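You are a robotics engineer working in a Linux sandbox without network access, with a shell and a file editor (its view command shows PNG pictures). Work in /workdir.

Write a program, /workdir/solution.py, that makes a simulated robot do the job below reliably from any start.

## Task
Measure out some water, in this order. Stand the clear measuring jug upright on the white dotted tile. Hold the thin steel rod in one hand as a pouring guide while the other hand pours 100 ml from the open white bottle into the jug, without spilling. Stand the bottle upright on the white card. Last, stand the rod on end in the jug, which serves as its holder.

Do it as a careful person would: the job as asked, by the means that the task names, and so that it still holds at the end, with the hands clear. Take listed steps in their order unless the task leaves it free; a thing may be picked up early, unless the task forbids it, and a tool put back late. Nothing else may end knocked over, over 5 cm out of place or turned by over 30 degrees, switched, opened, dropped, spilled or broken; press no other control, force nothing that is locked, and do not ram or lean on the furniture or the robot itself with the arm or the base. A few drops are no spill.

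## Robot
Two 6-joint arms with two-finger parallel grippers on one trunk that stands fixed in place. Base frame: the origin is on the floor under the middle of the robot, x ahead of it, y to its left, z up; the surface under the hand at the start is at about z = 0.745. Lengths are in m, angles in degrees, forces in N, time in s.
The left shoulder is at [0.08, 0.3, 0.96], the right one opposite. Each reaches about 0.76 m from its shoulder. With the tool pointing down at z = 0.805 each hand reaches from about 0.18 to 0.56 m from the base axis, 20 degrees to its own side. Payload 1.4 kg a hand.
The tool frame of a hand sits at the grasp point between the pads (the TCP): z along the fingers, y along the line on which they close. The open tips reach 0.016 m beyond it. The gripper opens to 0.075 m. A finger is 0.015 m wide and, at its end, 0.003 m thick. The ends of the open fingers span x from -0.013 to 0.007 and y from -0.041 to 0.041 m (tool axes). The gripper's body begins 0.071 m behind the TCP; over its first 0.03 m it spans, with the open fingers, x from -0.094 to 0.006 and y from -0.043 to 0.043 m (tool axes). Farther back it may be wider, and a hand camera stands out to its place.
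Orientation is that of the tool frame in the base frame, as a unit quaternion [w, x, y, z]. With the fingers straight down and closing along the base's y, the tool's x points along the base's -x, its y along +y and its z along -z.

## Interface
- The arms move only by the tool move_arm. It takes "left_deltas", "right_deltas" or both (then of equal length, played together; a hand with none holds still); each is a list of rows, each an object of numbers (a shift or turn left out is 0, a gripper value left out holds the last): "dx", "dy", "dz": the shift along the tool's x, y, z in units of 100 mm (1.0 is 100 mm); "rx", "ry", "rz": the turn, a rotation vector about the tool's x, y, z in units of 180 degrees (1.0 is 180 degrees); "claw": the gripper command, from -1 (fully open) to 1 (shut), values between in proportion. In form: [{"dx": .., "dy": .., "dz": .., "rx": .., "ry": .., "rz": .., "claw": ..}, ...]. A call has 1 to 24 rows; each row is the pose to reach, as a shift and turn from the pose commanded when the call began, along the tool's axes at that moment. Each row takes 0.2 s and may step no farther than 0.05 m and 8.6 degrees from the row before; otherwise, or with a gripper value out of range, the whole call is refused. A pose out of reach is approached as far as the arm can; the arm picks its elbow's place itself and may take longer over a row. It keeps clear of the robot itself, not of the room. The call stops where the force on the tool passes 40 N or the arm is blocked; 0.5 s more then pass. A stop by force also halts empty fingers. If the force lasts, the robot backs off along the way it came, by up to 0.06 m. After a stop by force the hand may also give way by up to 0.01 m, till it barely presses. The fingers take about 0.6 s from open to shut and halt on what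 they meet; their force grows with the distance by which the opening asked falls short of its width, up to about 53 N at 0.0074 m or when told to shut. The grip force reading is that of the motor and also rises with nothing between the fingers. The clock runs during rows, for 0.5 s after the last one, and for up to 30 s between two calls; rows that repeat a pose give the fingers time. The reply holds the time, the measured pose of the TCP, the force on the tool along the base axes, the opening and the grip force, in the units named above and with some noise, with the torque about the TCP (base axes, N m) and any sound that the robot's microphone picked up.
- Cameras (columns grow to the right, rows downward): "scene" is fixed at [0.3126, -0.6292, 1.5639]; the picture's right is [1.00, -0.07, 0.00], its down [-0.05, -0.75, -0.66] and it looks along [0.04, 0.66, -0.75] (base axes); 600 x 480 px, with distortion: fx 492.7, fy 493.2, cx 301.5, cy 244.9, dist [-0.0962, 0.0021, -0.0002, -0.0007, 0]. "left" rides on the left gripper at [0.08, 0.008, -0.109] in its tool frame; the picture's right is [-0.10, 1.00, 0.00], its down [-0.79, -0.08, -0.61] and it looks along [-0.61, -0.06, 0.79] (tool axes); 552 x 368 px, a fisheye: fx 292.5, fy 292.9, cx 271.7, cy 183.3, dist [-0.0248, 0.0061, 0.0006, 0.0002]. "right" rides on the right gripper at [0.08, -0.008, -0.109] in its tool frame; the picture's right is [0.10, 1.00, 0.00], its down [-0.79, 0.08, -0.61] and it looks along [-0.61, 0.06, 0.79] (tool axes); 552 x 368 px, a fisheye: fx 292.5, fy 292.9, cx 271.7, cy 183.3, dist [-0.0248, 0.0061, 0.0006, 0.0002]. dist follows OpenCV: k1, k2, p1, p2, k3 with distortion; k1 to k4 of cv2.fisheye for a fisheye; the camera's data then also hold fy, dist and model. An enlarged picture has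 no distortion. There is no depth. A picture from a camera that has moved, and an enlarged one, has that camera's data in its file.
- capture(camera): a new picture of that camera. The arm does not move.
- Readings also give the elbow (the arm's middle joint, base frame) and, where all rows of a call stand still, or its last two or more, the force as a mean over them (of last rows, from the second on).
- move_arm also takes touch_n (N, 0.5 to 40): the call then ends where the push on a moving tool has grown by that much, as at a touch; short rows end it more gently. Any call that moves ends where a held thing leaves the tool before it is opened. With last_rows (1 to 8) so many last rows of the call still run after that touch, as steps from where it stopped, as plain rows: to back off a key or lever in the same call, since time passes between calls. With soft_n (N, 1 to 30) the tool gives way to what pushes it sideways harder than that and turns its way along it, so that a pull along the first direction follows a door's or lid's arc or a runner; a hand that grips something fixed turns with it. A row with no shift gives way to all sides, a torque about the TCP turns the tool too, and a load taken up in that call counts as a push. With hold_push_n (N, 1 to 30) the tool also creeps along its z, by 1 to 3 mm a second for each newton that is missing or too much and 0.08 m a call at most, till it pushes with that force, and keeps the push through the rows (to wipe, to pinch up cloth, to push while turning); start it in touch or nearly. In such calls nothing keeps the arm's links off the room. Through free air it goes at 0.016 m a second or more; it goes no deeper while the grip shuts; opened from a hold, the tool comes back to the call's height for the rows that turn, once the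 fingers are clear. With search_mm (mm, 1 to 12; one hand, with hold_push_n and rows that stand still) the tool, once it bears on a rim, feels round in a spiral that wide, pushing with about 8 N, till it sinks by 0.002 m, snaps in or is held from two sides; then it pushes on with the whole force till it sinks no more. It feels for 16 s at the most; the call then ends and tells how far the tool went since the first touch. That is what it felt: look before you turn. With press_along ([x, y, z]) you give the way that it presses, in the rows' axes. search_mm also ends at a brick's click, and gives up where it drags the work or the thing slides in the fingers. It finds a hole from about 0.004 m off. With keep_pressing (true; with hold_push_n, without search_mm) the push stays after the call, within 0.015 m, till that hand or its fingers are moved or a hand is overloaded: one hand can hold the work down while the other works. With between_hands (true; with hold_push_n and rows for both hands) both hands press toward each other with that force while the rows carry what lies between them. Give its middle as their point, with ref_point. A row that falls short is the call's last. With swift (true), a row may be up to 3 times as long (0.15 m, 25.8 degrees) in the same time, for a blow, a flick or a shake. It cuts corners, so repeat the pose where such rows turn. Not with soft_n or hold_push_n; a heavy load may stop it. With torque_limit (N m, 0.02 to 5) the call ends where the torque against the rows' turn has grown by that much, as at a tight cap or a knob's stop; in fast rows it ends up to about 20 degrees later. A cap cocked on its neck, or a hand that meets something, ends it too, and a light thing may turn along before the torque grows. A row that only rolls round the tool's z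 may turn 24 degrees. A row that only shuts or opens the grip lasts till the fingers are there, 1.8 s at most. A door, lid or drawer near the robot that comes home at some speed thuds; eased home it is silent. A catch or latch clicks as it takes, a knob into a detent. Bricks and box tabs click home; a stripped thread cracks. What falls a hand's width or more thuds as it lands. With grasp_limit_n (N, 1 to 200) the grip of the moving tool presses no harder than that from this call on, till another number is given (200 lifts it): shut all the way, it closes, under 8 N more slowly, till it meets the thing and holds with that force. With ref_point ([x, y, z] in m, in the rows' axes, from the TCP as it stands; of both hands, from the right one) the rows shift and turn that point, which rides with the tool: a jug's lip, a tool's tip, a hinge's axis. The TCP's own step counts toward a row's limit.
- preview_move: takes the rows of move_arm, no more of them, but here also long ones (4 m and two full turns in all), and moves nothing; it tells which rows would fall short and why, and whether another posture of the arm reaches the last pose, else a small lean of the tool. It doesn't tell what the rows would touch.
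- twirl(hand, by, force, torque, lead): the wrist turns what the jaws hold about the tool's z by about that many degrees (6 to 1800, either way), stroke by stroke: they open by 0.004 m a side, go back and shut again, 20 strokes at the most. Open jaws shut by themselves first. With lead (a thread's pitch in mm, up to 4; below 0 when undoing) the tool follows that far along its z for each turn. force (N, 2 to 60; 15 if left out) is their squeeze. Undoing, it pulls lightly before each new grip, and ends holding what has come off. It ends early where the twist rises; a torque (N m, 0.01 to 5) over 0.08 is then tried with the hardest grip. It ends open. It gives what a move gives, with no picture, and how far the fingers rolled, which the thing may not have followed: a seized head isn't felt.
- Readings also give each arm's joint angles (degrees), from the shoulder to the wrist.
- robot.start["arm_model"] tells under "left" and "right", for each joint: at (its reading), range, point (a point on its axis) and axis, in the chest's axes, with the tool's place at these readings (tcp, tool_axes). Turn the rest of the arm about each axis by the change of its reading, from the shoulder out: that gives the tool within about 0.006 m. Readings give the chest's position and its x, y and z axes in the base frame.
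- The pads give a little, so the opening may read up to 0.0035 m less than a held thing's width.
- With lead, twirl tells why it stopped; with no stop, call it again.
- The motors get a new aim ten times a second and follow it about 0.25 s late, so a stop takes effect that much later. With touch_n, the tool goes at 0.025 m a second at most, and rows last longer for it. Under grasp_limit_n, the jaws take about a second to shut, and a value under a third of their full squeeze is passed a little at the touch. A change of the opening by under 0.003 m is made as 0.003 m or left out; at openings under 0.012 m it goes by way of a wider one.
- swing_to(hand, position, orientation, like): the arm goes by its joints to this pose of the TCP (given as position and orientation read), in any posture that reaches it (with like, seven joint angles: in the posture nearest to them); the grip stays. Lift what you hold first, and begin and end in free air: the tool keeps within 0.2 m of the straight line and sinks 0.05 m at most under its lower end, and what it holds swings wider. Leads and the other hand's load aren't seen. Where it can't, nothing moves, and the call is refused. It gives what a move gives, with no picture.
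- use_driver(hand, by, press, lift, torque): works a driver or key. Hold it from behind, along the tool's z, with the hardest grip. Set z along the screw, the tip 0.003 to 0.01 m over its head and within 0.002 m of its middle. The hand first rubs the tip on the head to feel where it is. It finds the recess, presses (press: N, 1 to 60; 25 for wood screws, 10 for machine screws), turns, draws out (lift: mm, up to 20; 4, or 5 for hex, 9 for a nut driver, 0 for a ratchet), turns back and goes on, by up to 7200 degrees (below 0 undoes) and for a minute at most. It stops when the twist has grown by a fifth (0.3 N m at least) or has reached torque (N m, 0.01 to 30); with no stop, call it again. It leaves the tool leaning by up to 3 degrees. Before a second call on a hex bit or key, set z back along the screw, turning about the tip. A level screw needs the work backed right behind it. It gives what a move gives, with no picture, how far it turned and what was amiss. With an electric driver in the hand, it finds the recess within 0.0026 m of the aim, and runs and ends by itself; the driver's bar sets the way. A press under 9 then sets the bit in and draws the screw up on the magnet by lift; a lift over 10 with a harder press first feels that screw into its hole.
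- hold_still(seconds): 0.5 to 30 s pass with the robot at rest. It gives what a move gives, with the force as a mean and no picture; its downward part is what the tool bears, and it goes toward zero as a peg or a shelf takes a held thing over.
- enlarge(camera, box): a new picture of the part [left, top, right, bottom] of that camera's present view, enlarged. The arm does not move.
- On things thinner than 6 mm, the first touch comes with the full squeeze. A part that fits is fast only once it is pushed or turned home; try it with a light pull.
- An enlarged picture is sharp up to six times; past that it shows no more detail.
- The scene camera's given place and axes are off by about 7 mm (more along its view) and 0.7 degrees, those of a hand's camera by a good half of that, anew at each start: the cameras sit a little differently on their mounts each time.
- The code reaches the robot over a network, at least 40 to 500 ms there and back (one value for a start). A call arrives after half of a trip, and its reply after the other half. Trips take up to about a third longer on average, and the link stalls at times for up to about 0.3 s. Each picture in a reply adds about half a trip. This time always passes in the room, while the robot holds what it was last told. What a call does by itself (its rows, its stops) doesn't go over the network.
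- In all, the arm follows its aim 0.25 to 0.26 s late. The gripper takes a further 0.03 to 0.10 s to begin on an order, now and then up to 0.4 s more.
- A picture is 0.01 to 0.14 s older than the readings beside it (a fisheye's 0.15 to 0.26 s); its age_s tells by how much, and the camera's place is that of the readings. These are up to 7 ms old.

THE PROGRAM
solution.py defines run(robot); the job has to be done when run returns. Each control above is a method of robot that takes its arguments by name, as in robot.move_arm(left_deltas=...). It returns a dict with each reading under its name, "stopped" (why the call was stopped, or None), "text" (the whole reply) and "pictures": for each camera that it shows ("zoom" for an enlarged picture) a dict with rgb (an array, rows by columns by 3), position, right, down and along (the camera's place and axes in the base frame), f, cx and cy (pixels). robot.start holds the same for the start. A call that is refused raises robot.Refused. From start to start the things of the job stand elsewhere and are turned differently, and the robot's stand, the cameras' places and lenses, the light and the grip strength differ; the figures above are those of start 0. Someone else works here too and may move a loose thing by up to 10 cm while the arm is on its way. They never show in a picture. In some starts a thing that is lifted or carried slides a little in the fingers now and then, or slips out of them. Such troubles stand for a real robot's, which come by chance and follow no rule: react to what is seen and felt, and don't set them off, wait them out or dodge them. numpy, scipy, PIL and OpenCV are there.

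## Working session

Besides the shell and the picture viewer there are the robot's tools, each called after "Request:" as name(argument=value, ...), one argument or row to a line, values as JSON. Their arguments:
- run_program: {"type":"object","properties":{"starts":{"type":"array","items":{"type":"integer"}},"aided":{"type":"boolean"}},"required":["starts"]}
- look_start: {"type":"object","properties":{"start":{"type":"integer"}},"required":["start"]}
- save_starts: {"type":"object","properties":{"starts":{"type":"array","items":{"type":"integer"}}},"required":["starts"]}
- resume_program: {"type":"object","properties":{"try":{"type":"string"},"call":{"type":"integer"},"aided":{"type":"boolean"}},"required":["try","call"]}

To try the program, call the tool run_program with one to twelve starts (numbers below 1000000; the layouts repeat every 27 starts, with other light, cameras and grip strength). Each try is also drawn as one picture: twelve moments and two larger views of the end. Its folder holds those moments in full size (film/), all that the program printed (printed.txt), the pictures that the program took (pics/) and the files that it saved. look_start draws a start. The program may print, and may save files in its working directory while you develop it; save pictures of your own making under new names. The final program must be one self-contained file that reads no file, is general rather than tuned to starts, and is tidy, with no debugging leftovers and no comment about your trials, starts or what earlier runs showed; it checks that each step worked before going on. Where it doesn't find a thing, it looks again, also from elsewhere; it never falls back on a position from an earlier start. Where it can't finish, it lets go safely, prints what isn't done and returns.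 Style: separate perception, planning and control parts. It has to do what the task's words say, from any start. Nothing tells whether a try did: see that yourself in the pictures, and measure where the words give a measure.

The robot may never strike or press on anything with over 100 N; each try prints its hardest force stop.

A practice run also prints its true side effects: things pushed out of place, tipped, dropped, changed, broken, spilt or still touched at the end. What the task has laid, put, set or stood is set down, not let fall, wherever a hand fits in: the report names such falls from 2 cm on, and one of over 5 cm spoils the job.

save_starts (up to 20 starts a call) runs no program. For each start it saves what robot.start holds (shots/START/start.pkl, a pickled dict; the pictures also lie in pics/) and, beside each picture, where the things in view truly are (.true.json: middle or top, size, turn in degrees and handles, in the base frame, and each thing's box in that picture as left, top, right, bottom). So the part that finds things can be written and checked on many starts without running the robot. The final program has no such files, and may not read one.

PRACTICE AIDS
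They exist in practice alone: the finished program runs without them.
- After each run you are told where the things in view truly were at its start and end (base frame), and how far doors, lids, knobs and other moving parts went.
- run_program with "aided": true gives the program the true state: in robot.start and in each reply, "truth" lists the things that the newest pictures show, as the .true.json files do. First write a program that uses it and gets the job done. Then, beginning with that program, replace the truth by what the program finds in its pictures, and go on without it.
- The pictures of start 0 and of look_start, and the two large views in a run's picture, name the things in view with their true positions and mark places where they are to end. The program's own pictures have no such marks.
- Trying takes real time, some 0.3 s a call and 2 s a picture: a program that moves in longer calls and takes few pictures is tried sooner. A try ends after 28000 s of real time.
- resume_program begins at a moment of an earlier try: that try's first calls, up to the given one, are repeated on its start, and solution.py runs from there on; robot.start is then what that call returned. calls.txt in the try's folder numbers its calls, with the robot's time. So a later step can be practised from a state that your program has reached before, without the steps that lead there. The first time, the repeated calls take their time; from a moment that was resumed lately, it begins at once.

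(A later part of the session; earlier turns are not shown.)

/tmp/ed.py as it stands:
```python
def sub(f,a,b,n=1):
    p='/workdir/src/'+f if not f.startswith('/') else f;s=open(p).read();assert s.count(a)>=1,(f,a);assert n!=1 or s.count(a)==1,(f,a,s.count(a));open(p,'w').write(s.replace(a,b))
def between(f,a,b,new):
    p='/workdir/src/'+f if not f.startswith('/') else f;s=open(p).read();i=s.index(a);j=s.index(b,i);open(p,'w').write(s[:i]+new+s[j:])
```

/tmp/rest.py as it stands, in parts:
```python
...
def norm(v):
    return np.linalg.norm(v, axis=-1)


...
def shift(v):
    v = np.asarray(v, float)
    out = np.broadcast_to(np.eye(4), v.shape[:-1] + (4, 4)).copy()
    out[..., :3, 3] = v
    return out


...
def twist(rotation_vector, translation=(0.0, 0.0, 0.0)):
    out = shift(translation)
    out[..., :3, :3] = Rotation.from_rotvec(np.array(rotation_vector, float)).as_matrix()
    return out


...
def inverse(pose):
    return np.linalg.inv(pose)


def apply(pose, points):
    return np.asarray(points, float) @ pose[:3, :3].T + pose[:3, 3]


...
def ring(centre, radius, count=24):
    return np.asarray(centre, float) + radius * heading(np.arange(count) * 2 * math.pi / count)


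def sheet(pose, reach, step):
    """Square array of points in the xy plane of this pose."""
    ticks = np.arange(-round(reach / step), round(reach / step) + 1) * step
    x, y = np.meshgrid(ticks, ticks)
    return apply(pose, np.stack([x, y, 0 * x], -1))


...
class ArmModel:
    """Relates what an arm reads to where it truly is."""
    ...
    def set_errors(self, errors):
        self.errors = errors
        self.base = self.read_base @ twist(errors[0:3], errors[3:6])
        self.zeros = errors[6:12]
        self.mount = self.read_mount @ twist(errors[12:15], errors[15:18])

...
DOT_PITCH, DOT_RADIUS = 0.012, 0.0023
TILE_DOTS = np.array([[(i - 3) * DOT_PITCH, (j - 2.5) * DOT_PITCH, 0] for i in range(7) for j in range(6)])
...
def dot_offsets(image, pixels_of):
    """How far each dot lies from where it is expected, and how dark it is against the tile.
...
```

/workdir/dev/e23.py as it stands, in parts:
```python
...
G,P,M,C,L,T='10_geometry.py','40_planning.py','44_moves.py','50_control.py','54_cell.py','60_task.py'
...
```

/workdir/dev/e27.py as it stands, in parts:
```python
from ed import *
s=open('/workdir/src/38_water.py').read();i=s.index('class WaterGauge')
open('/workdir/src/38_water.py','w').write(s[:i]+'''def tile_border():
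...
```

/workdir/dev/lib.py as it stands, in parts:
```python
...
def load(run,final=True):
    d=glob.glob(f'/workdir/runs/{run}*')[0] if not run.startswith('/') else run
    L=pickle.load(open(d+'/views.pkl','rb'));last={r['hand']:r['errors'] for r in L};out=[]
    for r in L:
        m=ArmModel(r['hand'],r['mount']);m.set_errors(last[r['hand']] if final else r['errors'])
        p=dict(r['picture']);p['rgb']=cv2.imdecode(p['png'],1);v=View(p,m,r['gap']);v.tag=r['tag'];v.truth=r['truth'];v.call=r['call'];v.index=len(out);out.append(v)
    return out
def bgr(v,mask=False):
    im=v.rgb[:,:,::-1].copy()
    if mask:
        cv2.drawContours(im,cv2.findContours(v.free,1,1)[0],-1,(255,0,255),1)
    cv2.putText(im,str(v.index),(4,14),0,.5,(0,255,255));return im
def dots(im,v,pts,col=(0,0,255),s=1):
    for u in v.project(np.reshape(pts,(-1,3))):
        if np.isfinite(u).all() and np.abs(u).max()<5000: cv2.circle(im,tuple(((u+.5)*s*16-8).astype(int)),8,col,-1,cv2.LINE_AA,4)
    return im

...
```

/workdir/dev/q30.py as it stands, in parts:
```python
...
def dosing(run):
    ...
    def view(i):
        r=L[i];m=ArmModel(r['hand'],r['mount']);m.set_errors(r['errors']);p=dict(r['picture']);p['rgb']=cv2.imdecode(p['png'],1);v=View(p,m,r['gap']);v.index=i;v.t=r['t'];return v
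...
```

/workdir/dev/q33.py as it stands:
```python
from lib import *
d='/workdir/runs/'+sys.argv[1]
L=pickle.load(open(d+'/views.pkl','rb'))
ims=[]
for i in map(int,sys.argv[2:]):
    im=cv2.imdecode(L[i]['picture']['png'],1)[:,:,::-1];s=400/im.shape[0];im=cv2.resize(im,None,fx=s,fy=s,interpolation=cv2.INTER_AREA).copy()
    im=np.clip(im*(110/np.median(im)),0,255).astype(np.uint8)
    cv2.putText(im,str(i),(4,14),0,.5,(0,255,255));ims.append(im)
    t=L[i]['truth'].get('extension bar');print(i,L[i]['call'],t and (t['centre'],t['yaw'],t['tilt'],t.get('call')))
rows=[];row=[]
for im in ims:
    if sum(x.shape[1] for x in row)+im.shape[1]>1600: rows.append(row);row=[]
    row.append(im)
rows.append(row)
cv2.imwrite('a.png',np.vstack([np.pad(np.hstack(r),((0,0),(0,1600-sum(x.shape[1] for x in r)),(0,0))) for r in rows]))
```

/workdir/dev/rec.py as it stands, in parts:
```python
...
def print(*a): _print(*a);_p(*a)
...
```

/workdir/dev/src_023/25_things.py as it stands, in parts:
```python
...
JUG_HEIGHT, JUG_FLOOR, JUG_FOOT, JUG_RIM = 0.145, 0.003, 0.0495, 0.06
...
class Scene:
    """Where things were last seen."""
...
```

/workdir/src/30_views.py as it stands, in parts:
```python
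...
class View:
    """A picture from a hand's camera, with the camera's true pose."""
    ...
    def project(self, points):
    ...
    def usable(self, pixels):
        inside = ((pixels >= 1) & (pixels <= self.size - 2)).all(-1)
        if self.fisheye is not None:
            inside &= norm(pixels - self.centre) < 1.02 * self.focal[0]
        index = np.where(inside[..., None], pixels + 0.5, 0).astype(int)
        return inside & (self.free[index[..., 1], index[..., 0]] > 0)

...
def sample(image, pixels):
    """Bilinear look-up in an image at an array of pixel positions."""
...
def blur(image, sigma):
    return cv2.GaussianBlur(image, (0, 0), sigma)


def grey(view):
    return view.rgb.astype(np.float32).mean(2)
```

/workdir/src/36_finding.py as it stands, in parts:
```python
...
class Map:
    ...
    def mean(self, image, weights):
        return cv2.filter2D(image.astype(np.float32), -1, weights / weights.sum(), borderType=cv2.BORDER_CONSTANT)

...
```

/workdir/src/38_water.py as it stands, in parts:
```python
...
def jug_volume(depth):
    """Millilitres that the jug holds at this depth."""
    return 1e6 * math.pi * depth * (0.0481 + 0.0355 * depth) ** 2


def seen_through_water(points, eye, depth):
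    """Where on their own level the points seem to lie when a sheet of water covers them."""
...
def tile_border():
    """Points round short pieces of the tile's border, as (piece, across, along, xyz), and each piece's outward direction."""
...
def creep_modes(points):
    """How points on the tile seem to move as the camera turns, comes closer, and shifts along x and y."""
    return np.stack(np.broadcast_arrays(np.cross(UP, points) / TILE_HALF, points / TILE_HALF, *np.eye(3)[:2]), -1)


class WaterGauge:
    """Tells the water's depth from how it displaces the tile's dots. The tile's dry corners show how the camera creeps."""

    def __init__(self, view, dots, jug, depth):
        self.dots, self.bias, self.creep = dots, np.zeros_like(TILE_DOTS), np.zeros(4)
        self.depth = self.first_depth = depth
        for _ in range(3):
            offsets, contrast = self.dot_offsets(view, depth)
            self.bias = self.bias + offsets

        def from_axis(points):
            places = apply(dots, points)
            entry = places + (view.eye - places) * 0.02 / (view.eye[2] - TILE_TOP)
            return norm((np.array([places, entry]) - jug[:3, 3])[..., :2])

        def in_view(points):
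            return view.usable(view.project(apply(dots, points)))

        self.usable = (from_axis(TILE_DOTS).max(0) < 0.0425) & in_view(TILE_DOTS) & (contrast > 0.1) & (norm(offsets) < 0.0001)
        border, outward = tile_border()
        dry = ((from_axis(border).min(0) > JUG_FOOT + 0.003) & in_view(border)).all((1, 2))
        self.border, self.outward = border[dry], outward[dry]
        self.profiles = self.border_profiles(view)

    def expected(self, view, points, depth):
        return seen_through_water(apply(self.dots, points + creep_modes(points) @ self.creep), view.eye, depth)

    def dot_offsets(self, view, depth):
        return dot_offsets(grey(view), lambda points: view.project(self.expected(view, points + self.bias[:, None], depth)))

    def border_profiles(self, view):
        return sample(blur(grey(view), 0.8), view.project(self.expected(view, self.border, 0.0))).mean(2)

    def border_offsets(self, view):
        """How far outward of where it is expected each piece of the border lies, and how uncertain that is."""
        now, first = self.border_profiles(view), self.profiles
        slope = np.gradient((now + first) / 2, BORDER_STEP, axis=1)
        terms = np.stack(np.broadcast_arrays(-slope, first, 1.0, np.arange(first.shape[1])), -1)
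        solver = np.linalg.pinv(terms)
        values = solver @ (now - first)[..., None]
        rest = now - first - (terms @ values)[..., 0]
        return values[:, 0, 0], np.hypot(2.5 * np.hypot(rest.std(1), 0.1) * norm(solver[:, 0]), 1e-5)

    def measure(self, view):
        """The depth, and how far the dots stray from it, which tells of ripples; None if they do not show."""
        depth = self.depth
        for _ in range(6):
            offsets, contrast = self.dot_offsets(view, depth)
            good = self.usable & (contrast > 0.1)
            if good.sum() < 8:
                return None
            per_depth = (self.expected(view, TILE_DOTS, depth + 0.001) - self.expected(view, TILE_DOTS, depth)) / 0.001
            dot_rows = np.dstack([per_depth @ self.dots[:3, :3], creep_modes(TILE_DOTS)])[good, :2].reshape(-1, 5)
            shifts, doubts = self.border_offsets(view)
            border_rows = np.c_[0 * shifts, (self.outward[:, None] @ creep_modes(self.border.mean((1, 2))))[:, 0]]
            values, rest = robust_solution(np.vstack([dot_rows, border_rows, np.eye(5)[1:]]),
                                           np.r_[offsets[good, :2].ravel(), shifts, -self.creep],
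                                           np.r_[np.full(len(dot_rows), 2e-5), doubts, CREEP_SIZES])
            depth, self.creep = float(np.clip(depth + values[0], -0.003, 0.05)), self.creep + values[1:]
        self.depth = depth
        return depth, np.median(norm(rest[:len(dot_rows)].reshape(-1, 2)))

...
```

```bash
cd /workdir; ls runs/025_start134; cat runs/025_start134/printed.txt | tail; tail -3 runs/025_start134/calls.txt; dmesg 2>/dev/null | tail -5; cat /sys/fs/cgroup/memory.events 2>/dev/null; cat /sys/fs/cgroup/memory.max /sys/fs/cgroup/memory.peak 2>/dev/null; for s in 131 132; do echo == $s; grep -v -E "grip |settle|level" runs/025_start$s/log.txt | sed -n '/done take_rod/,/done dose/p' | cut -c1-160; done
```

```text
calls.txt
film
film.png
pics
printed.txt
solution.py
86 118.6 s capture
87 118.8 s enlarge
88 123.9 s move_arm
== 131
[175 t345 v79] == done take_rod
[178 t352 v81]   route right None 0.008 True [0.035 0.041]
[182 t366 v83] find card 4 0.74 err [ 1. -1.  1.] yaw 81/82 tilt 0.0/0
[189 t383 v87] find bottle 4 0.61 err [ 0. -2.  0.] yaw 0/-72 tilt 0.0/0
[192 t394 v88] find bottle 1 0.57 err [-2.  0.  0.] yaw 0/-72 tilt 0.0/0
[192 t394 v88] still there bottle True
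[201 t408 v89] in hand bottle 0.39 change [35.7  0.8  1.4] [-0.2  1.8  0.5] err [-1.  0.  1.] yaw 0/-74 tilt 0.5/0
[201 t408 v89] == done take_bottle
[211 t428 v89] Trouble in pouring the water along the rod: there is no way to pour.
[220 t451 v93] find card 4 0.61 err [ 1. -1.  1.] yaw 82/82 tilt 0.0/0
[226 t459 v97] find bottle 4 0.64 err [0. 1. 0.] yaw 0/-67 tilt 0.0/0
[230 t473 v98] find bottle 1 0.57 err [-1.  1.  0.] yaw 0/-67 tilt 0.0/0
[230 t473 v98] still there bottle True
[241 t489 v99] in hand bottle 0.38 change [-0.3  0.3 -0.6] [-0.2 -1.6  0.4] err [-2. -2.  1.] yaw 0/-66 tilt 1.1/1
[241 t489 v99] == done take_bottle
[249 t506 v99] Trouble in pouring the water along the rod: there is no way to pour.
[254 t516 v101]   route right None 0.008 True [0.034 0.055]
[258 t530 v103] find card 4 0.81 err [0. 0. 1.] yaw 81/82 tilt 0.0/0
[265 t545 v107] find bottle 4 0.63 err [ 0. -1.  0.] yaw 7/-59 tilt 0.0/0
[268 t557 v108] find bottle 1 0.57 err [-2.  1.  0.] yaw 0/-59 tilt 0.0/0
[268 t557 v108] still there bottle True
[276 t569 v109] in hand bottle 0.36 change [-0.2  1.1 -1.3] [-0.3 -1.1  0.5] err [-2.  0.  1.] yaw 8/-59 tilt 1.3/1
[276 t569 v109] == done take_bottle
[276 t569 v109] pour bearing 100 back 0.003 slant 42 bottle 116.0 -0.9
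[278 t577 v110] find jug 1 0.39 err [-1. -0.  1.] yaw -36/-35 tilt 0.0/0
[278 t577 v110] still there jug True
[284 t586 v111] in hand bottle 0.30 change [-0.5  0.3  0.5] [-0.1 -0.5  0.2] err [-2.  1.  1.] yaw 100/-24 tilt 0.4/2
[288 t592 v111] == done line_up
[292 t600 v112] in hand bottle 0.39 change [ 0.6 -1.  -0.7] [ 0.1  0.4 -0.2] err [-1. -0.  2.] yaw 100/-13 tilt 50.3/51
[294 t600 v114] gauge usable 24
[461 t912 v163] == done dose
== 132
[206 t366 v83] == done take_rod
[213 t381 v87] find card 4 0.78 err [1. 2. 1.] yaw 43/-137 tilt 0.0/0
[219 t390 v91] find bottle 4 0.66 err [0. 0. 0.] yaw 0/139 tilt 0.0/0
[220 t395 v91]   route right None 0.008 True [0.033 0.013]
[222 t402 v92] find bottle 1 0.47 err [-0. -2.  0.] yaw 0/139 tilt 0.0/0
[222 t402 v92] still there bottle True
[230 t414 v93] in hand bottle 0.36 change [-2.1  0.1  1.5] [-0.2 -2.   0.5] err [-1. -0.  2.] yaw 0/139 tilt 1.7/1
[230 t414 v93] == done take_bottle
[230 t414 v93] pour bearing 130 back 0.003 slant 34 bottle 117.0 -0.9
[232 t422 v94] find jug 1 0.37 err [ 1. -8.  1.] yaw 0/24 tilt 0.0/0
[232 t422 v94] still there jug True
[236 t428 v95] in hand bottle 0.38 change [ 0.6 -0.3 -0.5] [ 0.1  0.3 -0.1] err [0. 1. 3.] yaw 129/163 tilt 1.0/3
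[241 t435 v95] == done line_up
[247 t445 v96] in hand bottle 0.43 change [ 0.7 -0.7 -1. ] [ 0.   0.6 -0.1] err [ 1. -1.  3.] yaw 130/177 tilt 50.5/51
[249 t445 v98] gauge usable 7
[251 t453 v98] Trouble in pouring the water along the rod: too few of the tile's dots show through the jug.
[253 t456 v98] pour bearing 130 back 0.003 slant 34 bottle 116.0 -0.9
[255 t460 v99] find jug 1 0.35 err [ 2. -7.  1.] yaw 0/24 tilt 0.0/0
[255 t460 v99] still there jug True
[258 t463 v100] in hand bottle 0.36 change [-0.5  0.3  0.8] [ 0.  -0.3 -0.1] err [ 1. -1.  2.] yaw 129/163 tilt 0.1/2
[264 t472 v100] == done line_up
[268 t479 v101] in hand bottle 0.43 change [ 0.7 -0.6 -0.8] [ 0.1  0.5 -0.3] err [1. 0. 4.] yaw 130/176 tilt 50.5/51
[270 t479 v103] gauge usable 0
[272 t487 v103] Trouble in pouring the water along the rod: too few of the tile's dots show through the jug.
[274 t489 v103] pour bearing 130 back 0.003 slant 34 bottle 116.0 -0.9
[278 t495 v105] find jug 1 0.34 err [-23. -21.   1.] yaw -120/24 tilt 0.0/0
[278 t495 v105] still there jug True
[281 t498 v106] in hand bottle 0.35 change [-1.1  0.5  1.2] [ 0.1 -0.9 -0.3] err [ 1. -2.  2.] yaw 130/163 tilt 1.4/1
[287 t507 v106] == done line_up
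[293 t517 v107] in hand bottle 0.43 change [ 1.2 -0.5 -1.4] [-0.1  0.9  0.2] err [ 1. -1.  3.] yaw 130/176 tilt 50.6/51
[295 t517 v109] gauge usable 0
[297 t525 v109] Trouble in pouring the water along the rod: too few of the tile's dots show through the jug.
[299 t527 v109] pour bearing 130 back 0.003 slant 34 bottle 116.0 -0.9
[301 t532 v110] find jug 1 0.36 err [ 2. -7.  1.] yaw 0/24 tilt 0.0/0
[301 t532 v110] still there jug True
[304 t535 v111] in hand bottle 0.35 change [-1.   0.8  1.4] [-0.2 -0.9  0.3] err [ 1. -1.  2.] yaw 130/163 tilt 0.7/1
[310 t544 v111] == done line_up
[314 t551 v112] in hand bottle 0.43 change [ 0.8 -0.9 -1. ] [ 0.2  0.6 -0.4] err [1. 0. 3.] yaw 130/176 tilt 50.7/51
[316 t551 v114] gauge usable 0
[318 t558 v114] Trouble in pouring the water along the rod: too few of the tile's dots show through the jug.
[320 t561 v114] pour bearing 130 back 0.003 slant 34 bottle 116.0 -0.9
[322 t566 v115] find jug 1 0.33 err [-20. -19.   1.] yaw -120/24 tilt 0.0/0
[322 t566 v115] still there jug True
[325 t569 v116] in hand bottle 0.37 change [-1.   1.1  1.2] [-0.2 -0.8  0.4] err [-0.  0.  3.] yaw 130/163 tilt 0.3/2
[330 t576 v116] == done line_up
[334 t583 v117] in hand bottle 0.44 change [ 1.2 -1.  -1.4] [ 0.2  1.  -0.4] err [ 1. -1.  4.] yaw 130/176 tilt 51.0/51
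[336 t583 v119] gauge usable 19
[487 t856 v160] == done dose
```

```bash
cd /workdir/dev && cat > q44.py <<'E'
from lib import *
import sys
d='/workdir/runs/'+sys.argv[1];L=pickle.load(open(d+'/views.pkl','rb'));ims=[]
def mk(i):
    r=L[i];mo=ArmModel(r['hand'],r['mount']);mo.set_errors(r['errors']);p=dict(r['picture']);p['rgb']=cv2.imdecode(p['png'],1);v=View(p,mo,r['gap']);v.index=i;return v
for i in map(int,sys.argv[2:]):
    v=mk(i);S=Scene(L[i]['edge'],L[i]['scene']);im=bgr(v,True);dots(im,v,apply(S.dots(),TILE_DOTS))
    g=WaterGauge(v,S.dots(),S['jug'],0.0);o,c=g.dot_offsets(v,0.0);print(i,g.usable.sum(),(c>.1).sum(),np.median(g.bias,0)*1e3,np.percentile(norm(g.bias),[10,50,90])*1e3)
    dots(im,v,apply(S.dots(),TILE_DOTS+g.bias)[c>.1],(0,255,0));ims.append(cv2.resize(im,(520,520)))
cv2.imwrite('a.png',np.hstack(ims))
E
python3 q44.py 025_start132 98 103 119
```

```text
98 7 36 [ 0.9643 -5.1262  0.    ] [3.214  5.2192 5.295 ]
103 0 26 [ 1.549  -5.4507  0.    ] [1.8676 5.6667 5.9066]
119 19 36 [ 0.9631 -5.0858  0.    ] [2.9058 5.176  5.2287]
```

View /workdir/dev/a.png

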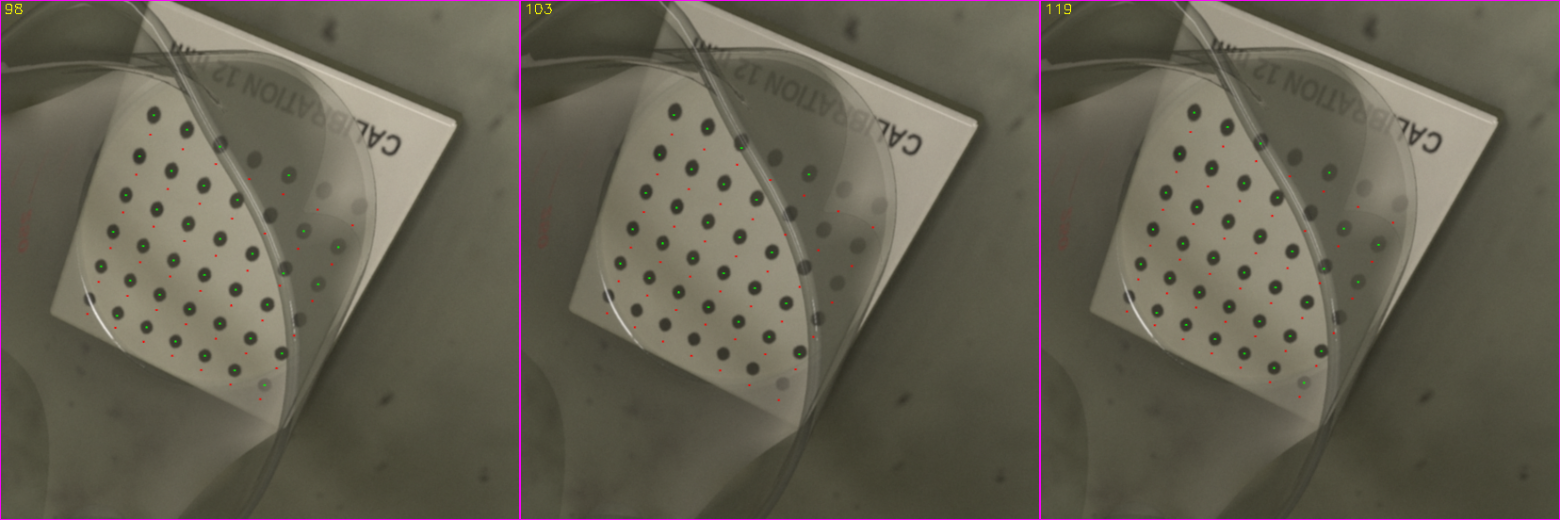

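```bash
cd /workdir && cat exp/weigh.py dev/q30.py; for d in runs/023_*; do echo $d; grep -E "jug holds|gauge usable" $d/printed.txt; tail -3 $d/printed.txt | cut -c1-160; done
```

```text
# ---- dev: scene zooms before/after the pour, and emptying the jug at the end to learn the true amount
_SC=[]
def _scene_zoom(job,tag):
    p=job.link.call('capture',camera='scene')['pictures']['scene']
    P=camera_pose(p);l=apply(inverse(P),job.scene.place('tile'));u=np.array([p['cx'],p['cy']])+p['f']*l[:2]/l[2]*(1-0.09*(l[:2]@l[:2])/l[2]**2)
    box=getattr(job,'_box',None) or [int(u[0]-50),int(u[1]-50),int(u[0]+50),int(u[1]+50)];job._box=box
    for k in range(2):
        z=job.link.call('enlarge',camera='scene',box=box)['pictures']['zoom'];_SC.append((tag,dict(z),dict(job.scene.poses)))
    import pickle;pickle.dump(_SC,open('scene.pkl','wb'))
_sj=Job.stand_jug
def _stand_jug(self): _sj(self);_scene_zoom(self,'empty')
Job.stand_jug=_stand_jug
_sb=Job.stand_bottle
def _stand_bottle(self): _sb(self);self.park(self.right);_scene_zoom(self,'full')
Job.stand_bottle=_stand_bottle
_fin=Job.finish
def _finish(self):
    _fin(self)
    print('TRUTH AT END',[(t['name'],t['centre'],t['yaw'],t['tilt']) for t in self.link.call('capture',camera='scene').get('truth',[])])
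    self.scene.poses.pop('rod',None)
    for _ in range(3):
        try:
            arm=next((a for a in self.arms if a.held),None)
            if arm is None:
                arm,grasp=self.plan_jug();self.take(arm,'jug',self.scene['jug']@grasp);self.lift(arm)
            sp=self.airspace(arm);J=RANDOM.uniform(JOINT_LOW+.1,JOINT_HIGH-.1,(60000,6));T=arm.model.tool(J)
            J=J[(tilt_of(T@arm.in_hand)>rad(115))&(T[:,0,3]>self.scene.bench_edge+.05)&(T[:,2,3]<1.1)];J=J[sp.clearance(J)>.03]
            for j in J[np.argsort(norm(J-arm.joints))][:10]:
                r=self.route(arm,j)
                if r: arm.travel(r);self.link.wait(12);print('emptied',np.degrees(tilt_of(arm.pose@arm.in_hand)));return
        except Trouble as t: print('weigh',t)
Job.finish=_finish
from lib import *
import re
def dosing(run):
    d='/workdir/runs/'+run
    L=pickle.load(open(d+'/views.pkl','rb'))
    ls=[l for l in open(d+'/printed.txt') if 'level tilt' in l or 'gauge usable' in l]
    if len(ls)<3: return None
    idx=[int(re.search(r'v(\d+)\]',l).group(1)) for l in ls]
    last=max(k for k,l in enumerate(ls) if 'gauge usable' in l);ls,idx=ls[last:],idx[last:]
    def view(i):
        r=L[i];m=ArmModel(r['hand'],r['mount']);m.set_errors(r['errors']);p=dict(r['picture']);p['rgb']=cv2.imdecode(p['png'],1);v=View(p,m,r['gap']);v.index=i;v.t=r['t'];return v
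    return Scene(L[idx[0]]['edge'],L[idx[0]]['scene']),[view(i) for i in range(idx[0],idx[-1]+1)],idx,ls
if __name__=='__main__':
    ims=[]
    for d in sorted(glob.glob('/workdir/runs/0[12]*')):
        run=os.path.basename(d)
        if not os.path.exists(d+'/views.pkl'): continue
        try: D=dosing(run)
        except Exception as e: print(run,e);continue
        if D is None: continue
        sc,V,idx,ls=D;print(run,len(V))
        P=sheet(sc['tile'],0.075,0.0005)
        im=sample(V[-1].rgb,V[-1].project(P))[:,:,::-1].copy();cv2.putText(im,run,(4,14),0,.5,(0,255,255));ims.append(im)
    while len(ims)%5: ims.append(0*ims[0])
    cv2.imwrite('a.png',np.vstack([np.hstack(ims[k:k+5]) for k in range(0,len(ims),5)]))
runs/023_start44
[271 t468 v113] gauge usable 32
The jug holds about 100 ml.
[572 t1031 v201]   settle left jug [-9, 12, -32] [-1, 0, -2]
emptied 113.69412955249341
real time 1622 cpu 83 calls 575 pictures 202 MB 519
runs/023_start59
[330 t712 v124] gauge usable 28
The jug holds about 99 ml.
[611 t1299 v204]   settle left jug [-6, 8, -15] [0, 1, -3]
emptied 111.92640696939061
real time 1799 cpu 111 calls 614 pictures 205 MB 505
runs/023_start64
[253 t509 v100] gauge usable 27
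The jug holds about 99 ml.
  [sound] 521 ['heard: thud']
emptied 117.14008880002338
real time 1616 cpu 96 calls 523 pictures 178 MB 519
runs/023_start67
[241 t465 v99] gauge usable 29
The jug holds about 99 ml.
[521 t1027 v177]   route left jug 0.008 False [0.042 0.067]
emptied 121.41201220577105
real time 1611 cpu 95 calls 524 pictures 178 MB 505
runs/023_start70
[270 t462 v103] gauge usable 27
The jug holds about 99 ml.
[528 t895 v174]   route left jug 0.008 True [0.042 0.064]
emptied 109.83211752674048
real time 1408 cpu 113 calls 532 pictures 175 MB 485
runs/023_start73
[240 t481 v99] gauge usable 32
The jug holds about 99 ml.
[500 t984 v174]   route left jug 0.008 False [0.043 0.038]
[500 t984 v174]   route left jug 0.008 False [0.043 0.035]
real time 1602 cpu 132 calls 500 pictures 175 MB 522
runs/023_start74
[238 t468 v99] gauge usable 23
The jug holds about 99 ml.
[490 t963 v168]   route left jug 0.008 True [0.044 0.045]
emptied 111.36076885976301
real time 1494 cpu 105 calls 494 pictures 169 MB 515
runs/023_start76
[333 t628 v120] gauge usable 34
The jug holds about 99 ml.
[610 t1120 v196]   settle left jug [-14, 7, -13] [-2, 1, -2]
emptied 108.39777355452881
real time 1668 cpu 109 calls 613 pictures 197 MB 517
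```

```bash
cd /workdir && grep -l -E "104|103" dev/q2[5-9].py dev/q3*.py 2>/dev/null; grep -n -i -E "true *=|TRUE" dev/q2[5-9].py dev/q3*.py | cut -c1-220 | head; grep -r -i -l "spil" runs/023_start44 runs/022_start44 --include=*.txt | head
```

```text
dev/q25.py:13:        print(run,tag,*o,flush=True)
dev/q27.py:20:v=V[76];j1=v.model.true_joints(v.read_tool);print(np.degrees(j1).round())
dev/q27.py:27:ja=m.true_joints(rp);print(np.degrees(ja).round(1),m.tool(ja)[:3,3],m.tool(j0)[:3,3])
dev/q34.py:4:off=np.array([.0051,.0044,0]);P=shift(off)@true_pose(L[81]['truth'],'jug')
```

```bash
cd /workdir/dev && cp ../src/38_water.py water_old.py && python3 - <<'E'
from ed import *
between('38_water.py','    def __init__(self, view, dots, jug, depth):','    def border_offsets(self, view):','''    def __init__(self, view, dots, jug, depth):
        self.dots, self.bias, self.creep = dots, np.zeros_like(TILE_DOTS), np.zeros(4)
        self.depth = self.first_depth = depth
        eye, axis = apply(inverse(dots), [view.eye, jug[:3, 3]])

        def from_axis(points):
            return norm((np.array([points, points + (eye - points) * 0.02 / eye[2]]) - axis)[..., :2])

        def in_view(points):
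            return view.usable(self.pixels(view, points, 0.0))

        self.usable = (from_axis(TILE_DOTS).max(0) < 0.0425) & in_view(TILE_DOTS)
        self.register(view)
        for _ in range(3):
            offsets, contrast = self.dot_offsets(view, depth)
            self.bias = self.bias + offsets
        self.usable &= (contrast > 0.1) & (norm(offsets) < 0.0001) & (norm(self.bias) < 0.001)
        border, outward = tile_border()
        dry = ((from_axis(border).min(0) > JUG_FOOT + 0.003) & in_view(border)).all((1, 2))
        self.border, self.outward = border[dry], outward[dry]
        self.profiles = self.border_profiles(view)

    def register(self, view):
        """Fit the pose of the dots to this picture, so that the camera's own errors drop out."""
        shifts = sheet(np.eye(4), 0.009, 0.0005).reshape(-1, 3)
        spots = TILE_DOTS[:, None] + np.vstack([np.zeros(3), ring(np.zeros(3), 2 * DOT_RADIUS, 8)])
        light = np.log(sample(grey(view), self.pixels(view, shifts[:, None, None] + spots, self.depth)) + 10)
        dark = np.clip(light[..., 1:].min(-1) - light[..., 0], 0, 0.2).sum(1) / 0.2
        first = self.dots = self.dots @ shift(shifts[(dark - norm(shifts) / 0.004).argmax()])

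        def misfits(values, points, pixels):
            self.dots = first @ twist(0.02 * values[:3], 0.005 * values[3:])
            return np.r_[(self.pixels(view, points, self.depth) - pixels).ravel() / 0.15, values]

        for _ in range(4):
            offsets, contrast = self.dot_offsets(view, self.depth)
            good = self.usable & (contrast > 0.1)
            seen = TILE_DOTS[good], self.pixels(view, (TILE_DOTS + offsets)[good], self.depth)
            misfits(least_squares(misfits, np.zeros(6), loss="soft_l1", args=seen).x, *seen)

    def apparent(self, view, points, depth):
        """Where in the frame of the dots its points seem to lie."""
        return seen_through_water(points + creep_modes(points) @ self.creep, apply(inverse(self.dots), view.eye), depth)

    def pixels(self, view, points, depth):
        return view.project(apply(self.dots, self.apparent(view, points, depth)))

    def dot_offsets(self, view, depth):
        return dot_offsets(grey(view), lambda points: self.pixels(view, points + self.bias[:, None], depth))

    def border_profiles(self, view):
        return sample(blur(grey(view), 0.8), self.pixels(view, self.border, 0.0)).mean(2)

''')
sub('38_water.py','(self.expected(view, TILE_DOTS, depth + 0.001) - self.expected(view, TILE_DOTS, depth))','(self.apparent(view, TILE_DOTS, depth + 0.001) - self.apparent(view, TILE_DOTS, depth))')
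sub('38_water.py','per_depth @ self.dots[:3, :3]','per_depth')
sub('/workdir/dev/q30.py',"open(d+'/printed.txt')","open(d+('/log.txt' if os.path.exists(d+'/log.txt') else '/printed.txt'))")
E
cat > q45.py <<'E'
from q30 import *
import lib
G=dict(vars(lib));exec(open('water_old.py').read(),G);Old=G['WaterGauge']
for d in sorted(glob.glob('/workdir/runs/02[35]*')):
    run=os.path.basename(d)
    if not os.path.exists(d+'/views.pkl'): continue
    sc,V,idx,ls=dosing(run);out=[]
    for C in (Old,WaterGauge):
        g=C(V[0],sc.dots(),sc['jug'],0.0);R=[g.measure(v) for v in V[1:]];R=[r for r in R if r];out.append(f'{jug_volume(np.median([r[0] for r in R[-3:]])):.1f} ({g.usable.sum()}) stray {R[-1][1]*1e3:.3f}')
    e0,e1=apply(inverse(sc.dots()),V[0].eye),apply(inverse(g.dots),V[0].eye);inc=lambda e:np.degrees(np.arctan2(norm(e[:2]),e[2]))
    print(run,*out,f'incidence {inc(e0):.1f} -> {inc(e1):.1f}','shift',(apply(inverse(sc.dots()),g.dots[:3,3])*1e3).round(1),f'bias {np.median(norm(g.bias[g.usable]))*1e3:.3f}',flush=True)
E
timeout 570 python3 q45.py
```

```text
023_start44 102.8 (32) stray 0.021 101.8 (32) stray 0.020 incidence 20.6 -> 20.7 shift [ 0.3 -0.5  1. ] bias 0.024
023_start59 101.6 (28) stray 0.011 101.0 (29) stray 0.010 incidence 17.1 -> 17.1 shift [-0.1 -0.6  0.2] bias 0.012
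023_start64 101.5 (27) stray 0.012 100.7 (28) stray 0.013 incidence 17.6 -> 17.7 shift [-0.6 -1.9  0.7] bias 0.008
023_start67 102.3 (29) stray 0.018 102.0 (30) stray 0.020 incidence 13.1 -> 12.5 shift [-2.8  0.6  0.6] bias 0.019
023_start70 101.6 (27) stray 0.018 101.2 (30) stray 0.021 incidence 17.3 -> 17.0 shift [-2.2 -1.   0.4] bias 0.020
023_start73 101.8 (32) stray 0.024 102.3 (32) stray 0.021 incidence 25.4 -> 25.5 shift [1.3 0.6 0.6] bias 0.014
023_start74 101.7 (23) stray 0.005 102.4 (27) stray 0.005 incidence 16.3 -> 16.5 shift [ 1.  -3.2  0.3] bias 0.019
023_start76 101.6 (34) stray 0.016 99.5 (34) stray 0.018 incidence 19.4 -> 19.3 shift [ 2.  -0.6 -0.1] bias 0.010
025_start108 100.5 (30) stray 0.008 101.5 (30) stray 0.009 incidence 19.8 -> 19.9 shift [-0.5 -0.2  0.5] bias 0.024
025_start109 98.2 (26) stray 0.026 95.6 (27) stray 0.019 incidence 17.0 -> 17.5 shift [ 1.2 -1.6  0.8] bias 0.025
025_start111 102.4 (22) stray 0.009 101.5 (24) stray 0.012 incidence 11.3 -> 11.0 shift [-0.9 -2.9  0.4] bias 0.010
025_start112 101.0 (28) stray 0.008 101.2 (30) stray 0.010 incidence 18.5 -> 18.4 shift [-2.1 -0.1  0.6] bias 0.016
025_start114 99.2 (27) stray 0.014 96.3 (26) stray 0.015 incidence 19.3 -> 19.6 shift [-0.5 -1.5  1.5] bias 0.022
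025_start116 98.2 (31) stray 0.012 97.6 (31) stray 0.011 incidence 19.3 -> 19.6 shift [-0.8  1.9  0.8] bias 0.010
025_start119 102.5 (35) stray 0.007 103.0 (35) stray 0.007 incidence 14.5 -> 14.4 shift [-0.3  0.6  0.5] bias 0.008
025_start123 98.2 (32) stray 0.014 98.6 (33) stray 0.015 incidence 18.2 -> 18.2 shift [ 1.2 -0.5  0. ] bias 0.017
025_start131 98.2 (24) stray 0.026 98.3 (24) stray 0.027 incidence 22.7 -> 22.8 shift [0.6 0.6 0.5] bias 0.020
025_start132 101.1 (19) stray 0.007 100.8 (32) stray 0.009 incidence 20.2 -> 19.6 shift [ 0.9 -5.3  0.6] bias 0.011
025_start133 99.3 (27) stray 0.115 99.2 (29) stray 0.132 incidence 20.2 -> 20.0 shift [-1.9  0.3 -0.2] bias 0.034
```

```bash
cd /workdir && grep -E "level|gauge" runs/025_start133/log.txt | cut -c1-260; grep -E "Trouble|route" runs/025_start1{23,14,12}/log.txt | cut -c1-170; cd dev; python3 q33.py 025_start133 $(grep -E "level" ../runs/025_start133/log.txt | tail -1 | sed -E 's/.* v([0-9]+)\].*/\1/' | awk '{print $1-30,$1-2,$1-1,$1}')
```

```text
[241 t440 v97] gauge usable 27
[246 t451 v98] level tilt 47.0 0.0 ml ['0.0/0.014']
[251 t462 v99] level tilt 58.8 0.8 ml ['0.8/0.011']
[256 t471 v100] level tilt 63.9 0.7 ml ['0.7/0.012']
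[261 t480 v101] level tilt 67.2 1.5 ml ['1.5/0.013']
[266 t490 v102] level tilt 69.7 1.7 ml ['1.7/0.015']
[271 t499 v103] level tilt 71.6 1.8 ml ['1.8/0.021']
[276 t508 v104] level tilt 73.1 1.7 ml ['1.7/0.018']
[281 t517 v105] level tilt 74.3 2.1 ml ['2.1/0.015']
[286 t526 v106] level tilt 75.5 1.8 ml ['1.8/0.017']
[291 t535 v107] level tilt 76.6 2.5 ml ['2.5/0.024']
[296 t544 v108] level tilt 77.7 2.1 ml ['2.1/0.022']
[301 t553 v109] level tilt 78.8 1.5 ml ['1.5/0.022']
[306 t562 v110] level tilt 79.8 0.8 ml ['0.8/0.020']
[311 t571 v111] level tilt 80.9 1.3 ml ['1.3/0.026']
[328 t598 v118] level tilt 81.9 0.7 ml ['0.6/0.040', '0.7/0.026', '1.1/0.037', '1.3/0.041', '0.7/0.038', '0.9/0.038', '0.3/0.036']
[349 t631 v127] level tilt 83.0 0.7 ml ['0.4/0.048', '2.0/0.032', '1.6/0.041', '0.8/0.043', '0.9/0.051', '-0.1/0.038', '-1.3/0.045', '0.7/0.061', '0.9/0.037']
[370 t664 v136] level tilt 84.0 23.4 ml ['31.7/0.049', '24.2/0.039', '23.9/0.033', '22.8/0.045', '24.1/0.048', '23.8/0.043', '22.9/0.060', '23.0/0.053', '24.5/0.028']
[391 t697 v145] level tilt 85.1 41.2 ml ['41.9/0.061', '41.8/0.065', '41.5/0.075', '42.0/0.072', '41.0/0.059', '41.5/0.066', '41.0/0.055', '41.6/0.066', '40.8/0.075']
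[412 t729 v154] level tilt 86.2 59.4 ml ['60.4/0.093', '59.6/0.083', '59.7/0.091', '59.9/0.069', '59.2/0.078', '58.8/0.087', '59.6/0.083', '58.3/0.087', '60.6/0.117']
[433 t762 v163] level tilt 87.4 80.7 ml ['79.8/0.136', '81.2/0.153', '79.6/0.125', '79.9/0.139', '80.1/0.124', '81.1/0.144', '80.5/0.130', '80.9/0.140', '81.0/0.136']
[453 t792 v172] level tilt 88.5 88.5 ml ['88.7/0.113', '89.4/0.153', '88.1/0.124', '87.2/0.140', '88.0/0.139', '89.0/0.144', '88.4/0.149', '88.9/0.144', '88.6/0.167']
[473 t822 v181] level tilt 89.0 93.5 ml ['94.3/0.134', '93.5/0.169', '93.3/0.146', '93.1/0.127', '94.1/0.159', '92.7/0.149', '93.5/0.135', '93.6/0.138', '94.3/0.138']
[493 t851 v190] level tilt 89.3 95.8 ml ['94.9/0.122', '95.3/0.143', '95.5/0.137', '95.8/0.135', '96.0/0.140', '95.5/0.130', '95.7/0.128', '94.7/0.127', '96.6/0.130']
[513 t881 v199] level tilt 89.5 97.2 ml ['97.8/0.159', '97.1/0.145', '96.9/0.153', '97.6/0.138', '97.1/0.145', '97.1/0.129', '98.0/0.149', '97.3/0.139', '96.7/0.138']
[533 t911 v208] level tilt 89.7 100.0 ml ['99.9/0.134', '100.2/0.128', '99.2/0.129', '100.2/0.149', '100.3/0.140', '100.1/0.139', '99.9/0.136', '98.8/0.146', '99.3/0.115']
runs/025_start123/log.txt:[228 t390 v94]   route right None 0.008 False [0.035 0.013]
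runs/025_start123/log.txt:[228 t390 v94] Trouble in pouring the water along the rod: the right arm finds no way.
runs/025_start123/log.txt:[243 t418 v102]   route right None 0.008 True [0.035 0.013]
runs/025_start114/log.txt:[226 t420 v102]   route right None 0.008 True [0.034 0.013]
runs/025_start114/log.txt:[437 t812 v158]   route right None 0.008 True [0.034 0.036]
runs/025_start114/log.txt:[455 t858 v167] Trouble in standing the rod in the jug: the rod has slid in the fingers.
runs/025_start112/log.txt:[92 t146 v51]   route right None 0.008 True [0.054 0.03 ]
runs/025_start112/log.txt:[168 t278 v79] Trouble in pouring the water along the rod: move_arm: stopped in row 5 (left hand): the held thing left the tool; the commanded p
178 467 ([0.312, 0.036, 0.963], 115.0, 72, 467)
206 529 ([0.312, 0.036, 0.963], 116.0, 72, 529)
207 531 ([0.313, 0.036, 0.963], 116.0, 72, 531)
208 533 ([0.313, 0.036, 0.963], 116.0, 72, 533)
```

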